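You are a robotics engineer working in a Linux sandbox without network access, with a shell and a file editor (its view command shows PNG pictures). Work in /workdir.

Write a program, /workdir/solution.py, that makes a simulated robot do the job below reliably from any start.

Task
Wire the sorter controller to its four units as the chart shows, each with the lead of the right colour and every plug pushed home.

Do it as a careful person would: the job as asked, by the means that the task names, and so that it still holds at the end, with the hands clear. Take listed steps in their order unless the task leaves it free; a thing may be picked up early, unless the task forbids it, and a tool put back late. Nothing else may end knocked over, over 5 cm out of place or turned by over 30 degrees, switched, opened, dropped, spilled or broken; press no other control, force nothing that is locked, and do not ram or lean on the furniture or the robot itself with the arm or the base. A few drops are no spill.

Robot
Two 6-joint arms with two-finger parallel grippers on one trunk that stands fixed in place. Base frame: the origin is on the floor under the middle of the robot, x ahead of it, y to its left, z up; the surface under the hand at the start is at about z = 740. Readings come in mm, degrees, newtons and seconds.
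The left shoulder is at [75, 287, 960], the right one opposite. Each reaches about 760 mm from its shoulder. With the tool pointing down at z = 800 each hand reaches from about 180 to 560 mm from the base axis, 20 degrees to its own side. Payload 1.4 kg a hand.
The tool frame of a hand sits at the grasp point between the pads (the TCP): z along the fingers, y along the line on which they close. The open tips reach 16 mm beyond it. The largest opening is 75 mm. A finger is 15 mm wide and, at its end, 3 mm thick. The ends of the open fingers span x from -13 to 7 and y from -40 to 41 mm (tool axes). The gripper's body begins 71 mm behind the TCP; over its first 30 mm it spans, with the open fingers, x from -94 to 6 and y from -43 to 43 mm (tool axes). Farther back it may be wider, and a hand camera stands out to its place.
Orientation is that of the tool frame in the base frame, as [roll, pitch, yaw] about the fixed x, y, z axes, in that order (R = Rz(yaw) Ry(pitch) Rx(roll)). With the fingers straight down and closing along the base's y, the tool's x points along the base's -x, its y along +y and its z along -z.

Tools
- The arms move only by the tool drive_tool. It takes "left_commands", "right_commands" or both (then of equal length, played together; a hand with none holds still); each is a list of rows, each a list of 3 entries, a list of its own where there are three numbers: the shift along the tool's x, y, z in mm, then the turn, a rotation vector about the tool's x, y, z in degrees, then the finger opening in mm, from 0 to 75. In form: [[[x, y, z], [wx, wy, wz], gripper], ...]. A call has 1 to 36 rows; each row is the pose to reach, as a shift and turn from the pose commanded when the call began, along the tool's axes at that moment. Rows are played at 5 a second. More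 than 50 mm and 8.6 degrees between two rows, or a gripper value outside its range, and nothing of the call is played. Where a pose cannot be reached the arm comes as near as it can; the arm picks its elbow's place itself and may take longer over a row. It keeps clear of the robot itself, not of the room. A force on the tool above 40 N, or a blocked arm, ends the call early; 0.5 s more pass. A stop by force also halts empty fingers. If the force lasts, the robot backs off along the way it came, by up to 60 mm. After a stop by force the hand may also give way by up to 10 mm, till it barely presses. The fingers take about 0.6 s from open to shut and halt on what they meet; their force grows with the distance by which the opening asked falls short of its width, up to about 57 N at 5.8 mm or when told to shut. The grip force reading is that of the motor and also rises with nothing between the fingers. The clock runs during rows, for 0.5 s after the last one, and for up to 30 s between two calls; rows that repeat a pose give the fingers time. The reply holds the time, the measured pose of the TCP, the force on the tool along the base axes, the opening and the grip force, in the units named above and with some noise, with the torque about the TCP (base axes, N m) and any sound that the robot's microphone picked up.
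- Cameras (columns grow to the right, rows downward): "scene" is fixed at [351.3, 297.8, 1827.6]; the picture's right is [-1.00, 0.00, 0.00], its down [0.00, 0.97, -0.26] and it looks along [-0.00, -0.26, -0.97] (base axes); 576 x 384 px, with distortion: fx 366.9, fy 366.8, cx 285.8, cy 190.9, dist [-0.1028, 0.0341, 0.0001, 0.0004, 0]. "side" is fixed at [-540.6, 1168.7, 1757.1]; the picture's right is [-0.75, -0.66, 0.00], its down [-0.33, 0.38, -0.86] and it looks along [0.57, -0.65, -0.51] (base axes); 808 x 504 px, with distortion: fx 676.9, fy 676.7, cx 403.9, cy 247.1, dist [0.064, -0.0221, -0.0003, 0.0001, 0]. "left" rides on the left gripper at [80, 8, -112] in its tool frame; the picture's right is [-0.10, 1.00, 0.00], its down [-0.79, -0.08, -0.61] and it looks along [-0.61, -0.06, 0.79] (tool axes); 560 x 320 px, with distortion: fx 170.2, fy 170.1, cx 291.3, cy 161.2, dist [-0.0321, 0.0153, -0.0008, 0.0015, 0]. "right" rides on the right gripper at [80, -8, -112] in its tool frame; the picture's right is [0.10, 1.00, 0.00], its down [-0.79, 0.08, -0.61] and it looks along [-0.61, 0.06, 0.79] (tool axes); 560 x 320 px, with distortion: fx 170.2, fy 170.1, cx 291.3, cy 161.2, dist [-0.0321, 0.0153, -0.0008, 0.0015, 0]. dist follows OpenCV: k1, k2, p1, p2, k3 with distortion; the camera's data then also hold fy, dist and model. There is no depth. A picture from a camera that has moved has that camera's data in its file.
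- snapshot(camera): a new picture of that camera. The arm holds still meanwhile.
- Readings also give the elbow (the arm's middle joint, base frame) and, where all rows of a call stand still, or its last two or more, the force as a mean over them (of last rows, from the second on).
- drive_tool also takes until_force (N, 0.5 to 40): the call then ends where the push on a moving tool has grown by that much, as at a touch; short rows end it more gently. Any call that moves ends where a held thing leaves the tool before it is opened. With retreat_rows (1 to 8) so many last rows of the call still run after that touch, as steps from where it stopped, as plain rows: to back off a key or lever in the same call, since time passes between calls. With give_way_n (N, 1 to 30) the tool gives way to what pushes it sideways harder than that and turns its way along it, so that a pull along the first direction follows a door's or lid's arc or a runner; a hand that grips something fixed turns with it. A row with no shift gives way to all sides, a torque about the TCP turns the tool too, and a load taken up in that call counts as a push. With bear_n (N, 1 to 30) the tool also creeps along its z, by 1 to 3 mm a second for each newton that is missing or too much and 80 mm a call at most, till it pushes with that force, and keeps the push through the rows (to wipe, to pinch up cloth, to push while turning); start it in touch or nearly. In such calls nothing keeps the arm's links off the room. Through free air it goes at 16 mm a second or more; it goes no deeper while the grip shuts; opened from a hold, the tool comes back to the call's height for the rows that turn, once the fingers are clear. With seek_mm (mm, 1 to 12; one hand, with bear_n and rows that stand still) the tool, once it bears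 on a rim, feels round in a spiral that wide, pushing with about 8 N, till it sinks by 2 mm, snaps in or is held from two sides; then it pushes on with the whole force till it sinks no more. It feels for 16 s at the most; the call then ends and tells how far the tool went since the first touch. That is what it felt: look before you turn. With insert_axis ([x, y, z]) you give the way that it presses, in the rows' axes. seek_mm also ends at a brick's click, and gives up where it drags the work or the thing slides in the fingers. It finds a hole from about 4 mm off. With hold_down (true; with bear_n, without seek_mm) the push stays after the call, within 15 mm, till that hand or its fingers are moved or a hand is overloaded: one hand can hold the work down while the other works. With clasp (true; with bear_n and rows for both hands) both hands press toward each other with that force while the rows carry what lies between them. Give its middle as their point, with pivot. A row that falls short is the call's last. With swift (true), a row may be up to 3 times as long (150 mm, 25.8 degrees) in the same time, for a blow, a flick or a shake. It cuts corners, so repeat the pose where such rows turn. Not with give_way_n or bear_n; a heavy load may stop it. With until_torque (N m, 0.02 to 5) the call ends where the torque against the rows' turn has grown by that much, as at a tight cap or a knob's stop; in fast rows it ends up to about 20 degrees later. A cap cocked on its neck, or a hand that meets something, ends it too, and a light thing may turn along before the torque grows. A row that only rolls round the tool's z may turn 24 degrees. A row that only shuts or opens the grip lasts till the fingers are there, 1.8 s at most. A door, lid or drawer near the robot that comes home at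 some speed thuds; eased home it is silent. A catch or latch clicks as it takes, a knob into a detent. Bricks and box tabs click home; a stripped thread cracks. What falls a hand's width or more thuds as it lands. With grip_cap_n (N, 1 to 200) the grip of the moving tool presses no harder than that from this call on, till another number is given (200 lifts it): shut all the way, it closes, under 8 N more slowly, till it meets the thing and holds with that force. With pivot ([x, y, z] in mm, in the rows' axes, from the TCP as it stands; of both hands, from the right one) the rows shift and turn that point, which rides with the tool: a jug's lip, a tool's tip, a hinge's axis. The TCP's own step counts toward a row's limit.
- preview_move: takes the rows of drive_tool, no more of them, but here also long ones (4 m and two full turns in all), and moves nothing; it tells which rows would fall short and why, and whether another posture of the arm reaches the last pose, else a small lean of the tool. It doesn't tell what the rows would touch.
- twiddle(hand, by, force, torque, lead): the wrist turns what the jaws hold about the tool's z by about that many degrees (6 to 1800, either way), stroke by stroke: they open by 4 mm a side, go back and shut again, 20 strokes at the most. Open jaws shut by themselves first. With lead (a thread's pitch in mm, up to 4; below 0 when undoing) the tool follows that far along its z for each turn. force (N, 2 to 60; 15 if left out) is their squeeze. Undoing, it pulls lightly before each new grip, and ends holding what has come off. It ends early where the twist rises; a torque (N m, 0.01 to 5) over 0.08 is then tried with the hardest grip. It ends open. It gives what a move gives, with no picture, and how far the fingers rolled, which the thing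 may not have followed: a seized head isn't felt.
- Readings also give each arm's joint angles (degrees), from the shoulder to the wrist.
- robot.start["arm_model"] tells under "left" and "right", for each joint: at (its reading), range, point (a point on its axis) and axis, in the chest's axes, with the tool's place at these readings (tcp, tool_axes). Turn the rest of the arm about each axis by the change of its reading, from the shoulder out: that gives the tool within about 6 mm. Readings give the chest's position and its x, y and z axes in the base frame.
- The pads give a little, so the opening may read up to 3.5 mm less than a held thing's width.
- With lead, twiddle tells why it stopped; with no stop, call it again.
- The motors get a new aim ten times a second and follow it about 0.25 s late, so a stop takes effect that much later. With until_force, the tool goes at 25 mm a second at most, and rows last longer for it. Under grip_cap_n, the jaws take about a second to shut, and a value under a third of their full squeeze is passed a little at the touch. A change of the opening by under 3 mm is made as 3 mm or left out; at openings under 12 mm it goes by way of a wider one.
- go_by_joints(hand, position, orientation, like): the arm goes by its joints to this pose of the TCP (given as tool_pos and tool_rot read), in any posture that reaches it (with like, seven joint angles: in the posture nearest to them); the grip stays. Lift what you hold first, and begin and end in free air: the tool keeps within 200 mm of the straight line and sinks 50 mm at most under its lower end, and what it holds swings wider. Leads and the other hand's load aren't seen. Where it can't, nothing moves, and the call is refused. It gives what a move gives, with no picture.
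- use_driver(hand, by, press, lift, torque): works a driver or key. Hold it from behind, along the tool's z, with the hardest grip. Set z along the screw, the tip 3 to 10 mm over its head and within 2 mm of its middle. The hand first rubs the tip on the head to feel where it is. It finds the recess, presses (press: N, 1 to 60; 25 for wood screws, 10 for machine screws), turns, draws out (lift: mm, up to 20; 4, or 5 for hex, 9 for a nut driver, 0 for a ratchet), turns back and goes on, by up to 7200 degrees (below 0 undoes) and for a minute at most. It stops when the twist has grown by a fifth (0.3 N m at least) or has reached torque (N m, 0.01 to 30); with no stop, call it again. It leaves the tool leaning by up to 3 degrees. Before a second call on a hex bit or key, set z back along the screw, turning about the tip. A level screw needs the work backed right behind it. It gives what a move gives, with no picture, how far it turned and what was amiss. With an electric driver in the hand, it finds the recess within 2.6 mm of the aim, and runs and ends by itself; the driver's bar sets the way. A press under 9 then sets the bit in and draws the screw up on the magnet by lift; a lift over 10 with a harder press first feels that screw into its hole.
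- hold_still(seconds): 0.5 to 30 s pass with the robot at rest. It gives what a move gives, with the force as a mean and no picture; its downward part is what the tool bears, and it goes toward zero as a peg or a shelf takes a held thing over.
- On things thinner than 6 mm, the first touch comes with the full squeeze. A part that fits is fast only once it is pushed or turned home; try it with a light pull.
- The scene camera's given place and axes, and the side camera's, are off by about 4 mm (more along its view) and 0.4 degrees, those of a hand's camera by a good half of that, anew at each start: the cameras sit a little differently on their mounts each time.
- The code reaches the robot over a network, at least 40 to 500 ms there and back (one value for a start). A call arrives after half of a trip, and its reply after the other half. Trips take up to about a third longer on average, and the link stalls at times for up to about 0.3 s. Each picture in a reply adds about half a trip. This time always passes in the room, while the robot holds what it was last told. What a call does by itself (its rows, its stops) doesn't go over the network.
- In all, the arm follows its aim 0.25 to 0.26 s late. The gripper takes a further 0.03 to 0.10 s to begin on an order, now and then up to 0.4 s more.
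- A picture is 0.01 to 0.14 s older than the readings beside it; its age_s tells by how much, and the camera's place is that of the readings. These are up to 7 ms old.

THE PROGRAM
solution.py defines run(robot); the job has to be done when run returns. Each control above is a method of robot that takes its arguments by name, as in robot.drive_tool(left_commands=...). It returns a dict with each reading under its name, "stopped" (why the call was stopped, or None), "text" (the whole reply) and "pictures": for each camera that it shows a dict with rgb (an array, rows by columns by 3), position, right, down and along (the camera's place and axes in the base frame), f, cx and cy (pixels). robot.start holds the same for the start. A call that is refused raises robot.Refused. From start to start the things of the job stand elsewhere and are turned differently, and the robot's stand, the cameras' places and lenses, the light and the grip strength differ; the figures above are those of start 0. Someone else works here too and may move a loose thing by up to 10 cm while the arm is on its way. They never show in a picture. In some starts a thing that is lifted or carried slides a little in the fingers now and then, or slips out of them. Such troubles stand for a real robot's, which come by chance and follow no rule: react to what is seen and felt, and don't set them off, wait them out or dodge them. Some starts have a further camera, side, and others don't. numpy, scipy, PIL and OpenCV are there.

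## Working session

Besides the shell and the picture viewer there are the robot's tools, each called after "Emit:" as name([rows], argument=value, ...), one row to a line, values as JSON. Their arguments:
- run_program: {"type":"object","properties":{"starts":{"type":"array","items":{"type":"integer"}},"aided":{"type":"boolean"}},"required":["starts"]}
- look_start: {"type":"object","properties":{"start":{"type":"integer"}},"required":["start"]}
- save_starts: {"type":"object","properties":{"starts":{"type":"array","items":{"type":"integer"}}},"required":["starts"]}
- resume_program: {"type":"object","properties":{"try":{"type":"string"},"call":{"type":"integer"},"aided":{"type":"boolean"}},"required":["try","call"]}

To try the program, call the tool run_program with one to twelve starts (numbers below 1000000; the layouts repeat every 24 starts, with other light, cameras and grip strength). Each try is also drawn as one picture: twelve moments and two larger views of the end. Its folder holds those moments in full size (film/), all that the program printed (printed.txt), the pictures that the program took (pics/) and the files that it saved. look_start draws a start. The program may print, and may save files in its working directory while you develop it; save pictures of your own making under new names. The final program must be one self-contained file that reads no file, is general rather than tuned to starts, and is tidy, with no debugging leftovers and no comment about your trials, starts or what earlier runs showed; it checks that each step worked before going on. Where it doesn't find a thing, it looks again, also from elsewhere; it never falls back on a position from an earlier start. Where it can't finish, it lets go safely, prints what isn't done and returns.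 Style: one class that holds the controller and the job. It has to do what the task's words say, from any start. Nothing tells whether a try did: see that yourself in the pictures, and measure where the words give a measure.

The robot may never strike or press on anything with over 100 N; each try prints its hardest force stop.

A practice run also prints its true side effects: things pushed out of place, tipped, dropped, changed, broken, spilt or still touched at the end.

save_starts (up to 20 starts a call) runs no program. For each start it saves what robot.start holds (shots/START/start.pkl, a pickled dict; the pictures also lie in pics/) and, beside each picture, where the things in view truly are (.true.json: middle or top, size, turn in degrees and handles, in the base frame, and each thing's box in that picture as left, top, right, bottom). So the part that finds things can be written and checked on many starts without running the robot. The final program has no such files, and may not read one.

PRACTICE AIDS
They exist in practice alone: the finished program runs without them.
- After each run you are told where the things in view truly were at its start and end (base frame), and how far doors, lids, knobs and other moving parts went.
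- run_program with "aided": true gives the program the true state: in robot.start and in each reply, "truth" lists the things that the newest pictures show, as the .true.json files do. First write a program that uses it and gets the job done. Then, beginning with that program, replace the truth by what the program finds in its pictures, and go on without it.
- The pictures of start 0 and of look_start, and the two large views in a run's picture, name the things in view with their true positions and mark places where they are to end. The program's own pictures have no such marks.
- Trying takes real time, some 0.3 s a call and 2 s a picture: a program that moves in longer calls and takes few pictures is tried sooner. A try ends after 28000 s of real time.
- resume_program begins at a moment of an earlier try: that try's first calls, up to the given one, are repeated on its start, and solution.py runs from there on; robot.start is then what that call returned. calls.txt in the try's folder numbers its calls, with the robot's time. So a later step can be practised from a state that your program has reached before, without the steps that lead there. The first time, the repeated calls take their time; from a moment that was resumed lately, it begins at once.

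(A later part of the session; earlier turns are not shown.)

```bash
cd /workdir && ls && wc -l src/* && cat src/00_head.py src/10_geo.py src/20_arm.py
```

```text
base.py
cal0.py
cal_arm.py
cal_box.py
cal_plug.py
dev.py
ed.py
exp
geo.py
kin.py
lay.py
mk.py
mkres.py
montage.py
pics
runs
shots
show.py
show2.py
sm.py
solution.py
src
src_013
src_016
src_017
src_018
src_019
src_020
src_021
start0
t_att.py
t_bad.py
t_before.py
t_book.py
t_cmd.py
t_col.py
t_cr.py
t_d.py
t_depth.py
t_edge.py
t_find.py
t_fol.py
t_fol2.py
t_fol3.py
t_fric.py
t_gap.py
t_give.py
t_grip.py
t_grip2.py
t_gx.py
t_h.py
t_haul.py
t_home.py
t_hull.py
t_hull2.py
t_inhand.py
t_lane.py
t_look.py
t_lying.py
t_miss.py
t_nose.py
t_plan.py
t_plug.py
t_port.py
t_push.py
t_reach.py
t_row.py
t_scale.py
t_scan.py
t_seat.py
t_slip.py
t_stiff.py
t_stop.py
t_strip.py
t_thr.py
t_tr.py
t_truth.py
t_w.py
t_x.py
v
views.py
   85 src/00_head.py
   58 src/10_geo.py
   87 src/20_arm.py
  119 src/30_motion.py
  266 src/40_view.py
  157 src/50_plugs.py
  214 src/60_plan.py
  139 src/70_find.py
  451 src/80_job.py
 1576 total
"""Wires the sorter controller to its four units as the wiring chart shows.

Units are millimetres and degrees; poses are 4 x 4 matrices. The world is the frame of
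the row of boxes: its origin lies on the bench under the middle of the controller's
front, x points into the boxes, y to the left and z up. The arms' readings are several
degrees off, so every hand picture is matched to the row and corrects them.
"""
from collections import Counter
from types import SimpleNamespace

import cv2
import numpy as np
from scipy.linalg import expm
from scipy.spatial.transform import Rotation


class SorterWiring:
    """The controller of both arms and the wiring job."""

    HANDS = ("left", "right")
    CHART = {"white": ("A", "BELT"), "yellow": ("B", "SENSOR"),
             "blue": ("C", "COUNTER"), "red": ("D", "GATES")}
    BENCH_Z = 740.0

    # Boxes: middle along the row, width, depth, height, colour.
    BOXES = ((290.0, 75.6, 57.6, 73.4, "black"), (185.0, 75.6, 57.6, 73.4, "orange"),
             (0.0, 215.8, 65.5, 77.4, "grey"), (-185.0, 75.6, 57.6, 73.4, "green"),
             (-290.0, 75.6, 57.6, 73.4, "blue"))
    SOCKETS = {"SENSOR": 290.0, "GATES": 185.0, "A": 75.0, "B": 25.0,
               "C": -25.0, "D": -75.0, "BELT": -185.0, "COUNTER": -290.0}
    SOCKET_Z = 37.8
    HUES = {"red": (2, 13), "orange": (24, 11), "yellow": (47, 14),
            "green": (140, 35), "blue": (220, 22)}

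    # A plug's frame lies in the middle of its body's front, with x along its pin.
    BODY = np.array([28.0, 16.0, 14.0])
    PIN = {"white": 10.0, "red": 10.0, "yellow": 13.0, "blue": 13.0}
    ROUND = ("white", "red")

    # Corners of a finger in the tool frame, y counted from its pad.
    FINGER = np.array([(7, 0, 16), (7, 2.5, 16), (-6, 0, 15), (-6, 2.5, 15), (6, 7, -11),
                       (6, 24, -48), (6, 24, -66), (6, 0, -66), (-46, 0, -27),
                       (-46, 8, -27), (-80, 0, -66), (-80, 24, -66)], float)
    FINGERTIP = np.array([7.0, 0.0, 16.0])
    HAND_BLOCKS = (((-94, -43, -101), (6, 43, -71)), ((-60, -45, -200), (35, 45, -101)),
                   ((40, -32, -136), (102, 32, -90)))
    TILT = 38.0
    GRIP = np.array([-23.0, 0.0, -6.5])  # of the fingertips, in a plug's frame
    BARE_GRIP = 15.7  # the opening reads less than this on a plug alone
    APPROACH = ((25, 95), (18, 42), (6, 18))  # back and up from there
    SWEEP = ((0, 22), (-27, 20), (-27, 4), (5, 4))  # the same, for the way that shoves a lead off the grip
    # Tilts of the hand and slants of its approach; the later ones reach nearer to the robot.
    STANCES = ((38, 1), (38, 0), (31, 0), (22, 0), (12, 0), (3, 0), (-6, 0))
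    STAND_OFF = (-42, 0, -7)  # of a plug before its socket
    SAG = ((0, 9, 25, 60, 120, 200), (45, 70, 84, 97, 104, 118))  # a lead's course from a socket: aside, back
    CARRY_HEIGHT = 72.0
    FREE_HEIGHT = 112.0
    ROBOT_FRONT = (162.0, 905.0)  # x and top of the robot's own frame, in the base frame
    # The hand stays out of the bench behind the row and beyond its ends, where other things stand.
    KEEP_OUT = (((95, -350, 0), (400, 350, 400)), ((-20, 508, 0), (400, 900, 36)),
                ((-20, -900, 0), (400, -512, 50)), ((-200, -900, 0), (0, -580, 50)))
    SEARCH = [(x, y) for x in (-150, 20) for y in (-400, -260, -128, 0, 128, 260, 400)]
    HOME = 1.2  # a plug that stands out farther than this is pushed again
    MOST_FAILURES = 10
    MOST_STEPS = 60

    # How far each joint trails its command: with the way it turns, and regardless of it.
    FRICTION = np.array([0.22, 0.65, 0.45, 0.42, 0.38, 0.24])
    STIFFNESS = np.array([80.0, 80, 80, 10, 10, 10])  # N m for each radian
    MOST_GIVE = 43.0  # if the hand is bent farther from its command, the arm counts as blocked
    DROOP = np.array([-0.08, -0.12, -0.05, 0.0, -0.05, -0.06])

    def __init__(self, robot):
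        self.robot = robot
        self.reading = robot.start
        self.row = np.eye(4)
        self.arms = {hand: self.new_arm(hand) for hand in self.HANDS}
        self.loose = {colour: [] for colour in self.CHART}
        self.seated = {}  # how far the plug in each filled socket stands out
        self.latched = set()  # the sockets that were heard to snap
        self.waits_for = {}  # for whose sake a socket was emptied again
        self.failures, self.misses, self.shifts = Counter(), Counter(), Counter()
        self.rescues, self.pushes = Counter(), Counter()
        self.heard = set()

    # ------------------------------------------------------------------ geometry

    @staticmethod
    def pose(position=(0, 0, 0), yaw=0.0, pitch=0.0, roll=0.0):
        """A pose from a position and angles; a positive pitch raises the x axis."""
        matrix = np.eye(4)
        matrix[:3, :3] = Rotation.from_euler("xyz", [roll, -pitch, yaw], degrees=True).as_matrix()
        matrix[:3, 3] = position
        return matrix

    @staticmethod
    def angles(pose):
        """Yaw, pitch and roll of a pose."""
        roll, pitch, yaw = Rotation.from_matrix(pose[:3, :3]).as_euler("xyz", degrees=True)
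        return np.array([yaw, -pitch, roll])

    @staticmethod
    def apply(pose, points):
        return np.asarray(points, float) @ pose[:3, :3].T + pose[:3, 3]

    @staticmethod
    def screw(twist):
        """The motion of a twist: three turns in radians, then three shifts."""
        a, b, c, x, y, z = twist
        return expm(np.array([[0, -c, b, x], [c, 0, -a, y], [-b, a, 0, z], [0, 0, 0, 0]], float))

    @staticmethod
    def unit(vectors):
        return vectors / (np.linalg.norm(vectors, axis=-1, keepdims=True) + 1e-9)

    @staticmethod
    def grid(*axes):
        return np.stack(np.meshgrid(*axes, indexing="ij"), -1).reshape(-1, len(axes))

    def hand_pose(self, tip, yaw=0.0, tilt=None, roll=0.0):
        """The tool pose that has the fingertips at a point, leaning forward by the tilt."""
        level = self.pose(tip, yaw, 0, roll)
        lean = self.pose(pitch=self.TILT if tilt is None else tilt)
        return level @ lean @ np.diag([-1.0, 1, -1, 1]) @ self.pose(-self.FINGERTIP)

    def row_solids(self):
        return [(np.array([0, y - width / 2, 0]), np.array([depth, y + width / 2, height]))
                for y, width, depth, height, _ in self.BOXES]

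    def body_solid(self):
        return self.BODY * [-1, -0.5, -0.5], self.BODY * [0, 0.5, 0.5]

    @staticmethod
    def behind(solids, eye, points, inset=2.0):
        """Which points are hidden from the eye by any of the solids."""
        sight = eye - points + 1e-9
        hidden = np.zeros(len(points), bool)
        for low, high in solids:
            one, other = (low + inset - points) / sight, (high - inset - points) / sight
            enter, leave = np.minimum(one, other).max(1), np.maximum(one, other).min(1)
            hidden |= (enter < leave) & (leave > 0) & (enter < 1)
        return hidden

    # ------------------------------------------------------------------ arm model

    def new_arm(self, hand):
        """An arm's geometry and the estimate of how far its readings are off.

        The error's terms are six joint offsets, the sag of two joints, a shift of
        the arm's foot, and a turn and a shift that hold near the last picture only.
        """
        model = self.robot.start["arm_model"][hand]
        chest = np.array(self.robot.start["chest position"], float)
        joints = [i for i, (low, high) in enumerate(model["range"]) if high > low]
        home = np.eye(4)
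        home[:3, :3] = Rotation.from_matrix(np.array(model["tool_axes"]).T).as_matrix()
        home[:3, 3] = chest + model["tcp"]
        spread = np.r_[np.radians([1.0, 2, 2, 3, 3, 3, 1.5, 1]), 10, 10, 3, np.zeros(6)]
        return SimpleNamespace(
            joints=joints, home=home, at=np.array(model["at"])[joints],
            limits=np.array(model["range"])[joints], points=np.array(model["point"])[joints] + chest,
            axes=self.unit(np.array(model["axis"])[joints]), error=np.zeros(17),
            doubt=np.diag(spread ** 2), last_seen=np.zeros(3), parked=False, adrift=False,
            commanded=self.read_pose(hand), opening=min(75.0, self.reading[hand + "_width"]))

    def read_pose(self, hand):
        """The tool's pose in the base frame as the motors read it."""
        roll, pitch, yaw = self.reading[hand + "_tool_rot"]
        return self.pose(self.reading[hand + "_tool_pos"], yaw, -pitch, roll)

    def read_joints(self, hand):
        return np.array(self.reading[hand + "_joint angles"], float)[self.arms[hand].joints]

    def chain(self, hand, joints):
        """Tool pose, joint axes and points on them, in the base frame."""
        arm = self.arms[hand]
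        turns = Rotation.from_rotvec(arm.axes * (joints - arm.at)[:, None], degrees=True).as_matrix()
        moved, axes, points = np.eye(4), [], []
        for axis, point, turn in zip(arm.axes, arm.points, turns):
            axes.append(moved[:3, :3] @ axis)
            points.append(self.apply(moved, point))
            step = np.eye(4)
            step[:3, :3], step[:3, 3] = turn, point - turn @ point
            moved = moved @ step
        return moved @ arm.home, np.array(axes), np.array(points)

    def solve_joints(self, hand, target, joints=(0.0, 30, 110, 0, 90, 0)):
        """Joint angles for a base-frame tool pose, and by how much they miss it."""
        limits = self.arms[hand].limits
        joints = np.array(joints)
        for _ in range(25):
            tool, axes, points = self.chain(hand, joints)
            turn = Rotation.from_matrix(target[:3, :3] @ tool[:3, :3].T).as_rotvec()
            miss = np.r_[200 * turn, target[:3, 3] - tool[:3, 3]]
            if np.linalg.norm(miss) < 0.02:
                break
            slope = np.c_[200 * axes, np.cross(axes, tool[:3, 3] - points)].T
            step = np.degrees(np.linalg.solve(slope.T @ slope + 50 * np.eye(6), slope.T @ miss))
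            step /= max(1.0, np.abs(step).max() / 25)
            joints = np.clip(joints + step, limits[:, 0], limits[:, 1])
        return joints, np.linalg.norm(miss)

    def error_terms(self, hand, joints):
        """The world twist that each term of the arm's error causes."""
        tool, axes, points = self.chain(hand, joints)
        to_world = np.linalg.inv(self.row)
        axes, points = axes @ to_world[:3, :3].T, self.apply(to_world, points)
        tcp = self.apply(to_world, tool[:3, 3])
        offsets = np.c_[axes, np.cross(points, axes)]
        load = np.sum(np.cross(points[4] - points, [0, 0, -1]) * axes, 1) / 400
        shifts = np.c_[np.zeros((3, 3)), np.eye(3)]
        turns = np.c_[np.eye(3), np.cross(tcp, np.eye(3))]
        return np.vstack([offsets, (offsets * load[:, None])[1:3], shifts, turns, shifts]).T

    def correction(self, hand, joints):
        """What turns a base-frame pose as read into the true pose in the world."""
        twist = self.error_terms(hand, joints) @ self.arms[hand].error
        return self.screw(twist) @ np.linalg.inv(self.row)

    def tool(self, hand):
        """The true pose of the tool."""
        return self.correction(hand, self.read_joints(hand)) @ self.read_pose(hand)

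    def as_read(self, hand, target):
        """The pose that the motors read when the tool truly has the target pose."""
        aim = self.row @ target
        for _ in range(2):
            aim = np.linalg.inv(self.correction(hand, self.solve_joints(hand, aim)[0])) @ target
        return aim
```

```bash
cd /workdir && cat src/30_motion.py src/40_view.py
```

```text
    # ------------------------------------------------------------------ motion

    @staticmethod
    def line(start, end, step):
        """Poses in even steps after the start, up to and with the end."""
        shift = end[:3, 3] - start[:3, 3]
        turn = Rotation.from_matrix(start[:3, :3].T @ end[:3, :3]).as_rotvec(degrees=True)
        count = int(max(1, np.ceil(np.linalg.norm(shift) / step),
                        np.ceil(np.linalg.norm(turn) / min(8.0, step / 6 + 1.5))))
        poses = np.tile(start, (count, 1, 1))
        shares = np.arange(1, count + 1)[:, None] / count
        poses[:, :3, :3] = start[:3, :3] @ Rotation.from_rotvec(shares * turn, degrees=True).as_matrix()
        poses[:, :3, 3] += shares * shift
        return list(poses)

    def play(self, hand, poses, **options):
        """Drives through base-frame poses; tells whether nothing stopped the arm."""
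        arm = self.arms[hand]
        for first in range(0, len(poses), 36):
            part = poses[first:first + 36]
            steps = [np.linalg.inv(arm.commanded) @ pose for pose in part]
            rows = [[step[:3, 3].tolist(), Rotation.from_matrix(step[:3, :3]).as_rotvec(degrees=True).tolist(),
                     float(arm.opening)] for step in steps]
            self.reading = self.robot.drive_tool(**{hand + "_commands": rows}, **options)
            self.heard |= {sound for sound in ("snap", "pop") if sound in str(self.reading.get("heard"))}
            arm.commanded, arm.parked = part[-1], False
            if self.reading.get("heard"): log(self.robot.n, "   heard", self.reading["heard"])  # dbg
            if self.reading["stopped"] or "out of reach" in self.reading["text"]:
                log(self.robot.n, "   STOP", self.reading["stopped"] or "out of reach")  # dbg
                arm.commanded, arm.adrift = self.read_pose(hand), True
                return False
        return True

    def resync(self, hand):
        """After a stop the commanded pose is known only roughly; this sets it anew, in free air."""
        arm, pose = self.arms[hand], self.read_pose(hand)
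        try:
            self.reading = self.robot.go_by_joints(
                hand=hand, position=list(self.reading[hand + "_tool_pos"]),
                orientation=list(self.reading[hand + "_tool_rot"]), like=list(self.reading[hand + "_joint angles"]))
        except self.robot.Refused:
            pass
        arm.commanded, arm.adrift = pose, False

    def follow(self, hand, path, forces=None, point=(0, 0, 0), **options):
        """Drives along base-frame poses, pushing at a point of the tool with a force for each.

        The joints are soft and have friction, so each is commanded ahead by what it
        trails and by what it gives under the force.
        """
        arm = self.arms[hand]
        joints = self.solve_joints(hand, self.read_pose(hand), self.read_joints(hand))[0]
        slack = self.solve_joints(hand, arm.commanded, joints)[0] - joints - self.DROOP
        slack = np.clip(slack, -1.3 * self.FRICTION, 1.3 * self.FRICTION)
        commands = [arm.commanded]
        for pose, force in zip(path, np.zeros((len(path), 3)) if forces is None else forces):
            before, joints = joints, self.solve_joints(hand, pose, joints)[0]
            way = np.sign(joints - before)
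            wanted = way * np.maximum(way * slack, 0.8 * self.FRICTION)
            slack += (wanted - slack) * np.clip(np.abs(joints - before) / 0.1, 0, 1)
            tool, axes, points = self.chain(hand, joints)
            give = np.degrees(np.cross(axes, self.apply(tool, point) - points) @ force / 1000 / self.STIFFNESS)
            give /= max(1.0, np.linalg.norm(give @ axes) / self.MOST_GIVE)
            command = self.chain(hand, joints + slack + self.DROOP + give)[0] @ np.linalg.inv(tool) @ pose
            commands += self.line(commands[-1], command, 48.0)
        return self.play(hand, commands[1:], **options)

    def move(self, hand, *targets, step=25.0, **options):
        """Takes the tool through world poses along straight lines."""
        path = [self.read_pose(hand)]
        for target in targets:
            path += self.line(path[-1], self.as_read(hand, target), step)
        return self.follow(hand, path[1:] + path[-1:], **options)

    def press(self, hand, poses, pushes, point):
        """Goes through world poses near by, pushing toward the boxes with so many newtons in each."""
        to_base = np.linalg.inv(self.correction(hand, self.read_joints(hand)))
        return self.follow(hand, to_base @ np.array(poses), np.outer(pushes, to_base[:3, 0]), point)

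    def set_fingers(self, hand, opening, **options):
        self.arms[hand].opening = opening
        if not self.play(hand, [self.arms[hand].commanded] * 3, **options):
            self.play(hand, [self.arms[hand].commanded] * 3, **options)

    def tip(self, hand):
        return self.apply(self.tool(hand), self.FINGERTIP)

    def way_up(self, hand):
        """The poses, if any, that take a low hand back from the boxes and up to where it is free."""
        x, _, z = self.tip(hand)
        if z > self.FREE_HEIGHT - 15:
            return []
        poses = [self.pose((np.clip(-50 - x, -20, 0) - back, 0, self.FREE_HEIGHT - z)) @ self.tool(hand)
                 for back in range(0, 81, 20)]
        return [max(poses, key=lambda pose: min(self.ease(hand, pose), -6))]

    def park(self, hand):
        """Takes a hand to its own side, high and clear of the work."""
        arm, place = self.arms[hand], (340, 470 if hand == "left" else -470, self.BENCH_Z + 210)
        for _ in range(3):
            if not arm.parked:
                arm.parked = self.rise_and_move(hand, np.linalg.inv(self.row) @ self.hand_pose(place, 0, 20))

    def rise_and_move(self, hand, target):
        """Takes the empty hand up and then to a pose in free air; tells whether it got there."""
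        if self.arms[hand].adrift:
            if self.way_up(hand):
                self.move(hand, *self.way_up(hand))
            self.resync(hand)
        return self.move(hand, *self.way_up(hand), target, step=40)

    def travel(self, hand, target, opening):
        """Takes the empty hand to a pose in free air, with the other one out of the way."""
        self.park(self.HANDS[1 - self.HANDS.index(hand)])
        if self.way_up(hand):
            self.move(hand, *self.way_up(hand))
        self.arms[hand].opening = opening
        return self.rise_and_move(hand, target)

    # ------------------------------------------------------------------ pictures

    def take(self, camera):
        """A new picture; its pose is the camera's in the base frame as given."""
        picture = self.robot.snapshot(camera=camera)["pictures"][camera]
        pose = np.eye(4)
        axes = np.array([picture["right"], picture["down"], picture["along"]], float).T
        pose[:3, :3], pose[:3, 3] = Rotation.from_matrix(axes).as_matrix(), picture["position"]
        rgb = np.asarray(picture["rgb"], np.float32) / 255
        return SimpleNamespace(
            pose=pose, rgb=rgb, tone=cv2.GaussianBlur(np.sqrt(rgb), (0, 0), 0.5),
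            focus=np.array([picture["f"], picture.get("fy", picture["f"])]),
            centre=np.array([picture["cx"], picture["cy"]]),
            dist=np.array(picture.get("dist", np.zeros(5)), float),
            free=np.ones(rgb.shape[:2], np.float32), colours={})

    @staticmethod
    def project(view, points):
        """Pixels of points in the camera's frame; those far out of view go to -1000."""
        depth = np.maximum(points[..., 2], 1e-3)
        x, y = points[..., 0] / depth, points[..., 1] / depth
        k1, k2, p1, p2, k3 = view.dist
        r = np.minimum(x * x + y * y, 1e3)
        scale = 1 + r * (k1 + r * (k2 + r * k3))
        bent = np.stack([x * scale + 2 * p1 * x * y + p2 * (r + 2 * x * x),
                         y * scale + p1 * (r + 2 * y * y) + 2 * p2 * x * y], -1)
        seen = (points[..., 2] > 5) & (r < 2.5 * np.sum((view.centre / view.focus) ** 2))
        return np.where(seen[..., None], bent * view.focus + view.centre, -1000.0)

    def pixels(self, view, points):
        return self.project(view, self.apply(np.linalg.inv(view.pose), points))

    def on_plane(self, view, pixels, height):
        """Where the rays through pixels meet a level plane, and how far away that is."""
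        matrix = np.array([[view.focus[0], 0, view.centre[0]], [0, view.focus[1], view.centre[1]], [0, 0, 1]])
        flat = cv2.undistortPoints(np.float32(pixels).reshape(-1, 1, 2), matrix, view.dist).reshape(-1, 2)
        rays = np.c_[flat, np.ones(len(flat))] @ view.pose[:3, :3].T
        depth = (height - view.pose[2, 3]) / np.minimum(rays[:, 2], -0.02)
        return view.pose[:3, 3] + rays * depth[:, None], depth

    @staticmethod
    def sample(image, pixels, method=cv2.INTER_LINEAR):
        """The image's values at a list or a table of pixels; zero outside."""
        table = np.float32(pixels if pixels.ndim == 3 else pixels[:, None])
        if not table.size:
            return np.zeros(pixels.shape[:-1] + image.shape[2:], np.float32)
        values = cv2.remap(image, table[..., 0], table[..., 1], method)
        return values if pixels.ndim == 3 else values[:, 0]

    @staticmethod
    def paint(image, pixels, value):
        """Fills the convex hull of the pixels."""
        pixels = pixels[pixels[:, 0] > -999]
        if len(pixels) > 2:
            cv2.fillConvexPoly(image, cv2.convexHull(np.int32(np.round(pixels * 8))), value, cv2.LINE_8, 3)

    def paint_solid(self, view, image, solid, value):
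        self.paint(image, self.pixels(view, self.grid(*np.linspace(*solid, 5).T)), value)

    def sort_colours(self, view, bench):
        """Maps of how well each pixel fits each colour, given the bench's pixels."""
        plain = np.median(view.rgb[bench], axis=0)
        balanced = cv2.GaussianBlur(view.rgb / plain, (0, 0), 0.6).astype(np.float32)
        hue, saturation, value = cv2.split(cv2.cvtColor(balanced, cv2.COLOR_RGB2HSV))
        vivid = np.clip((saturation - 0.25) / 0.2, 0, 1) * np.clip((value - 0.08) / 0.1, 0, 1)
        for name, (middle, width) in self.HUES.items():
            view.colours[name] = vivid * np.clip((width - np.abs((hue - middle + 180) % 360 - 180)) / 4, 0, 1)
        view.brightness, view.pale = balanced.mean(2), np.clip((0.25 - saturation) / 0.1, 0, 1)
        view.colours["black"] = (1 - vivid) * np.clip((0.55 - value) / 0.2, 0, 1)
        view.colours["grey"] = (1 - vivid) * np.clip((0.95 - value) / 0.15, 0, 1)

    # ------------------------------------------------------------------ fitting outlines

    def solid_edges(self, solid, radius, eye, spacing):
        """Points, directions and weights along the visible edges of a rounded box."""
        low, high = solid[0] + radius, solid[1] - radius
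        found = []
        for axis, one, other in ((0, 1, 2), (1, 0, 2), (2, 0, 1)):
            count = max(3, int((high[axis] - low[axis]) / spacing))
            share, side_a, side_b = self.grid((np.arange(count) + 1) / (count + 1), (-1, 1), (-1, 1)).T
            along, face_a, face_b = np.eye(3)[axis], np.outer(side_a, np.eye(3)[one]), np.outer(side_b, np.eye(3)[other])
            points = (low + high) / 2 + (high - low) / 2 * (face_a + face_b + np.outer(2 * share - 1, along))
            sight = self.unit(eye - points)
            facing = np.sort([np.sum(sight * face_a, 1), np.sum(sight * face_b, 1)], axis=0)
            rim = self.unit(np.cross(sight, along))
            rim *= np.sign(np.sum(rim * (face_a + face_b), 1))[:, None]
            outline = facing[0] < 0.04
            points += radius * np.where(outline[:, None], rim, self.unit(face_a + face_b))
            shown = (facing[1] > 0.1) & (outline | (facing[0] > 0.15))
            found.append(np.c_[points, np.tile(along, (len(points), 1)), np.where(outline, 1.0, 0.4)][shown])
        return np.vstack(found)

    def row_edges(self, eye, reach):
        solids = self.row_solids()
        edges = np.vstack([self.solid_edges(solid, 3.2, eye, 6.0) for solid in solids])
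        if reach < 2.6:
            turn = np.arange(8) * np.pi / 4
            ring = np.c_[0 * turn, 2.7 * np.cos(turn), 2.7 * np.sin(turn), 0 * turn, -np.sin(turn), np.cos(turn)]
            slot = [(0, y, z, 0, 1, 0) for y in (-3.7, 0, 3.7) for z in (-4, 4)]
            slot += [(0, y, z, 0, 0, 1) for y in (-6.1, 6.1) for z in (-2, 0, 2)]
            for colour, names in self.CHART.items():
                shape = ring if colour in self.ROUND else np.array(slot)
                for name in names:
                    placed = shape + (0, self.SOCKETS[name], self.SOCKET_Z, 0, 0, 0)
                    edges = np.vstack([edges, np.c_[placed, np.ones(len(shape))]])
        return edges[~self.behind(solids, eye, edges[:, :3])]

    def plug_edges(self, eye, reach):
        low, high = self.body_solid()
        return self.solid_edges((low + 0.2, high - 0.2), 1.2, eye, 1.5)

    def find_edges(self, view, pixels, normals, reach):
        """Offset and strength of the best edge along each pixel's normal."""
        offsets = np.arange(-reach - 1, reach + 1.01, 0.25)
        line = pixels[:, None] + offsets[:, None] * normals[:, None]
        aside = normals[:, None, ::-1] * (-1, 1)
        profile = sum(self.sample(view.tone, line + k * aside, cv2.INTER_CUBIC) for k in (-1, 0, 1)) / 3
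        slope, offsets = np.linalg.norm(profile[:, 4:] - profile[:, :-4], axis=2), offsets[3:-3]
        before, middle, after = slope[:, :-2], slope[:, 1:-1], slope[:, 2:]
        merit = np.where((middle >= after) & (middle > before), middle * np.exp(-0.7 * (offsets / reach) ** 2), 0)
        best = np.arange(len(merit)), merit.argmax(1)
        bend = np.minimum(before[best] - 2 * middle[best] + after[best], -1e-9)
        fine = np.clip(0.125 * (before[best] - after[best]) / bend, -0.25, 0.25)
        return offsets[best[1]] + fine, np.where(merit[best] > 0, middle[best], 0)

    def fit(self, view, edges_of, placed, prior, reaches, free=None):
        """Refines a thing's pose in the camera's frame until its edges match the picture.

        The prior is the covariance of a twist in the thing's own frame. The result holds
        that twist, the new pose, the information gained and the share of edges that agree.
        """
        free = view.free if free is None else free
        twist, gained, agree, count = np.zeros(6), np.zeros((6, 6)), 0.0, 0
        stiffness = np.linalg.inv(prior)
        for reach in reaches:
            pose = placed @ self.screw(twist)
            edges = edges_of(np.linalg.inv(pose)[:3, 3], reach)
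            pixels = self.project(view, self.apply(pose, edges[:, :3]))
            shown = self.sample(free, pixels) > 0.99
            edges, pixels, count = edges[shown], pixels[shown], int(shown.sum())
            if count < 6:
                break
            points = edges[:, :3]
            along = self.unit(self.project(view, self.apply(pose, points + 0.1 * edges[:, 3:6])) - pixels)
            normals = along[:, ::-1] * (-1, 1)
            offsets, strength = self.find_edges(view, pixels, normals, reach)
            weights = edges[:, 6] * np.clip((strength - 0.015) / 0.06, 0, 1)
            motions = [1e-4 * np.cross(axis, points) for axis in np.eye(3)] + list(1e-4 * np.eye(3))
            slope = np.stack([np.sum((self.project(view, self.apply(pose, points + motion)) - pixels) * normals, 1)
                              for motion in motions], 1) / 1e-4
            step = np.zeros(6)
            for _ in range(8):
                trust = weights / (1 + ((slope @ step - offsets) / (reach / 4)) ** 2) / (reach / 2) ** 2
                gained = slope.T @ (slope * trust[:, None])
                step = np.linalg.solve(gained + stiffness, slope.T @ (trust * offsets) - stiffness @ twist)
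            twist = twist + step
            close = (np.abs(slope @ step - offsets) < 0.7) & (strength > 0.025)
            agree = np.sum(close * edges[:, 6]) / np.sum(edges[:, 6])
        return SimpleNamespace(twist=twist, pose=placed @ self.screw(twist), gained=gained, agree=agree, count=count)

    # ------------------------------------------------------------------ finding the row

    def row_scores(self, view, candidates):
        """How well the boxes' colours are met for each camera pose among the candidates."""
        eye, solids = np.mean([pose[:3, 3] for pose in candidates], axis=0), self.row_solids()
        inverse = np.linalg.inv(np.array(candidates))
        scores = np.zeros(len(candidates))
        for (low, high), box in zip(solids, self.BOXES):
            share = self.grid(*[np.linspace(0, 1, 4)] * 3)
            points = low + (high - low) * share[np.any((share == 0) | (share == 1), axis=1)]
            points = points[~self.behind(solids, eye, points)]
            pixels = self.project(view, points @ inverse[:, :3, :3].transpose(0, 2, 1) + inverse[:, None, :3, 3])
            match = np.where(view.free > 0, view.colours[box[4]], 0.4).astype(np.float32)
            weight = 1.0 if box[4] in self.HUES else 0.4
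            if len(points):
                scores += weight * self.sample(cv2.GaussianBlur(match, (0, 0), 1.0), pixels).mean(1)
        return scores

    def find_row(self, camera):
        """Places the row of boxes in the base frame from a fixed camera's picture."""
        view = self.take(camera)
        bench = np.zeros(view.free.shape, np.uint8)
        self.paint_solid(view, bench, (np.array([380, -450, self.BENCH_Z]), np.array([650, 450, self.BENCH_Z])), 1)
        self.sort_colours(view, bench > 0)
        best = np.array([500.0, 0, 0])
        for span, step in (((160, 240, 12), (10, 10, 4)), ((12, 12, 3), (3, 3, 1))):
            options = best + self.grid(*[np.arange(-a, a + 0.1, b) for a, b in zip(span, step)])
            scores = self.row_scores(view, [np.linalg.inv(self.pose((x, y, self.BENCH_Z), yaw)) @ view.pose
                                            for x, y, yaw in options])
            best = options[scores.argmax()]
        row = self.pose((best[0], best[1], self.BENCH_Z), best[2])
        prior = np.diag([1e-4, 1e-4, 0.02, 6, 6, 0.01]) ** 2
        found = self.fit(view, self.row_edges, np.linalg.inv(view.pose) @ row, prior, (3, 3, 3))
        return view.pose @ found.pose, scores.max()

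    def hand_view(self, hand):
        """A hand camera's picture with its place on the tool and the gripper masked out."""
        view = self.take(hand)
        view.on_tool = np.linalg.inv(self.read_pose(hand)) @ view.pose
        view.pose = self.tool(hand) @ view.on_tool
        to_camera = np.linalg.inv(view.on_tool)
        half = self.reading[hand + "_width"] / 2
        parts = [(self.FINGER + (0, half, 0)) * (1, side, 1) for side in (1, -1)]
        parts.append(self.grid((-90, 10), (-50, 50), (-130, -100, -58)))
        for part in parts:
            self.paint(view.free, self.project(view, self.apply(to_camera, part)), 0.0)
        view.unblocked = view.free.copy()
        view.free = cv2.erode(view.free, np.ones((7, 7)), borderValue=0.0)
        return view

    def bench_mask(self, view):
        bench = np.zeros(view.free.shape, np.uint8)
        for y in range(-600, 600, 50):
            self.paint_solid(view, bench, (np.array([-200, y, 0]), np.array([90, y + 50, 0])), 1)
        for solid in self.row_solids():
            self.paint_solid(view, bench, solid, 0)
        return (bench > 0) & (view.free > 0)

    def look(self, hand):
        """A hand picture, matched to the row; the match also corrects the arm's readings."""
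        arm, view = self.arms[hand], self.hand_view(hand)
        self.sort_colours(view, self.bench_mask(view))
        tcp = self.tool(hand)[:3, 3]
        kept = np.exp(-np.linalg.norm(tcp - arm.last_seen) / 100 - 0.05)
        fading = np.r_[np.ones(11), np.full(6, kept)]
        fresh = np.r_[np.zeros(11), np.radians([0.35] * 3), [1.0] * 3] ** 2 * (1 - kept ** 2)
        arm.error, arm.last_seen = arm.error * fading, tcp
        arm.doubt = arm.doubt * np.outer(fading, fading) + np.diag(fresh)
        terms = self.error_terms(hand, self.read_joints(hand))
        prior = terms @ arm.doubt @ terms.T
        guess = self.tool(hand) @ view.on_tool
        found = self.fit(view, self.row_edges, np.linalg.inv(guess), prior, (6, 4, 3, 2, 1.5))
        if found.agree < 0.76 and found.count > 60:
            found = self.search_row(view, guess, tcp, prior, found)
        view.placed = found.agree > 0.66 and found.count > 40
        if view.placed:
            gain = arm.doubt @ terms.T @ np.linalg.inv(prior)
            left = np.linalg.inv(np.linalg.inv(prior) + found.gained)
            arm.doubt = arm.doubt - gain @ (prior - left) @ gain.T
            for _ in range(3):
                gap = np.linalg.inv(self.tool(hand) @ view.on_tool @ found.pose)
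                arm.error = arm.error + gain @ np.r_[Rotation.from_matrix(gap[:3, :3]).as_rotvec(), gap[:3, 3]]
        view.pose, view.match = self.tool(hand) @ view.on_tool, found
        self.mark_white(view)
        self.mark_crossings(view)
        self.robot.note("look", (view.pose, self.tool(hand), found.agree, view.placed, list(self.seated)))  # dbg
        return view

    def search_row(self, view, guess, tcp, prior, best):
        """Looks for a better match of the row by trying turns of the hand about its wrist."""
        wrist = (guess[:3, 3] + tcp) / 2 + (0, 0, 60)
        turns = self.grid(*[np.arange(-8, 8.1, 1.0)] * 3)
        turns = Rotation.from_rotvec(turns, degrees=True).as_matrix()
        candidates = np.tile(guess, (len(turns), 1, 1))
        candidates[:, :3] = turns @ (self.pose(-wrist) @ guess)[:3]
        candidates[:, :3, 3] += wrist
        swing = np.c_[np.eye(3), np.cross(wrist, np.eye(3))].T
        loose = prior + swing @ swing.T * 0.03 ** 2 + np.diag([0, 0, 0, 5, 5, 5]) ** 2
        for index in np.argsort(-self.row_scores(view, candidates))[:24:2]:
            found = self.fit(view, self.row_edges, np.linalg.inv(candidates[index]), loose, (8, 6, 4, 3, 2, 1.5))
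            if found.agree > best.agree + 0.04:
                best = found
            if best.agree > 0.86:
                break
        return best
```

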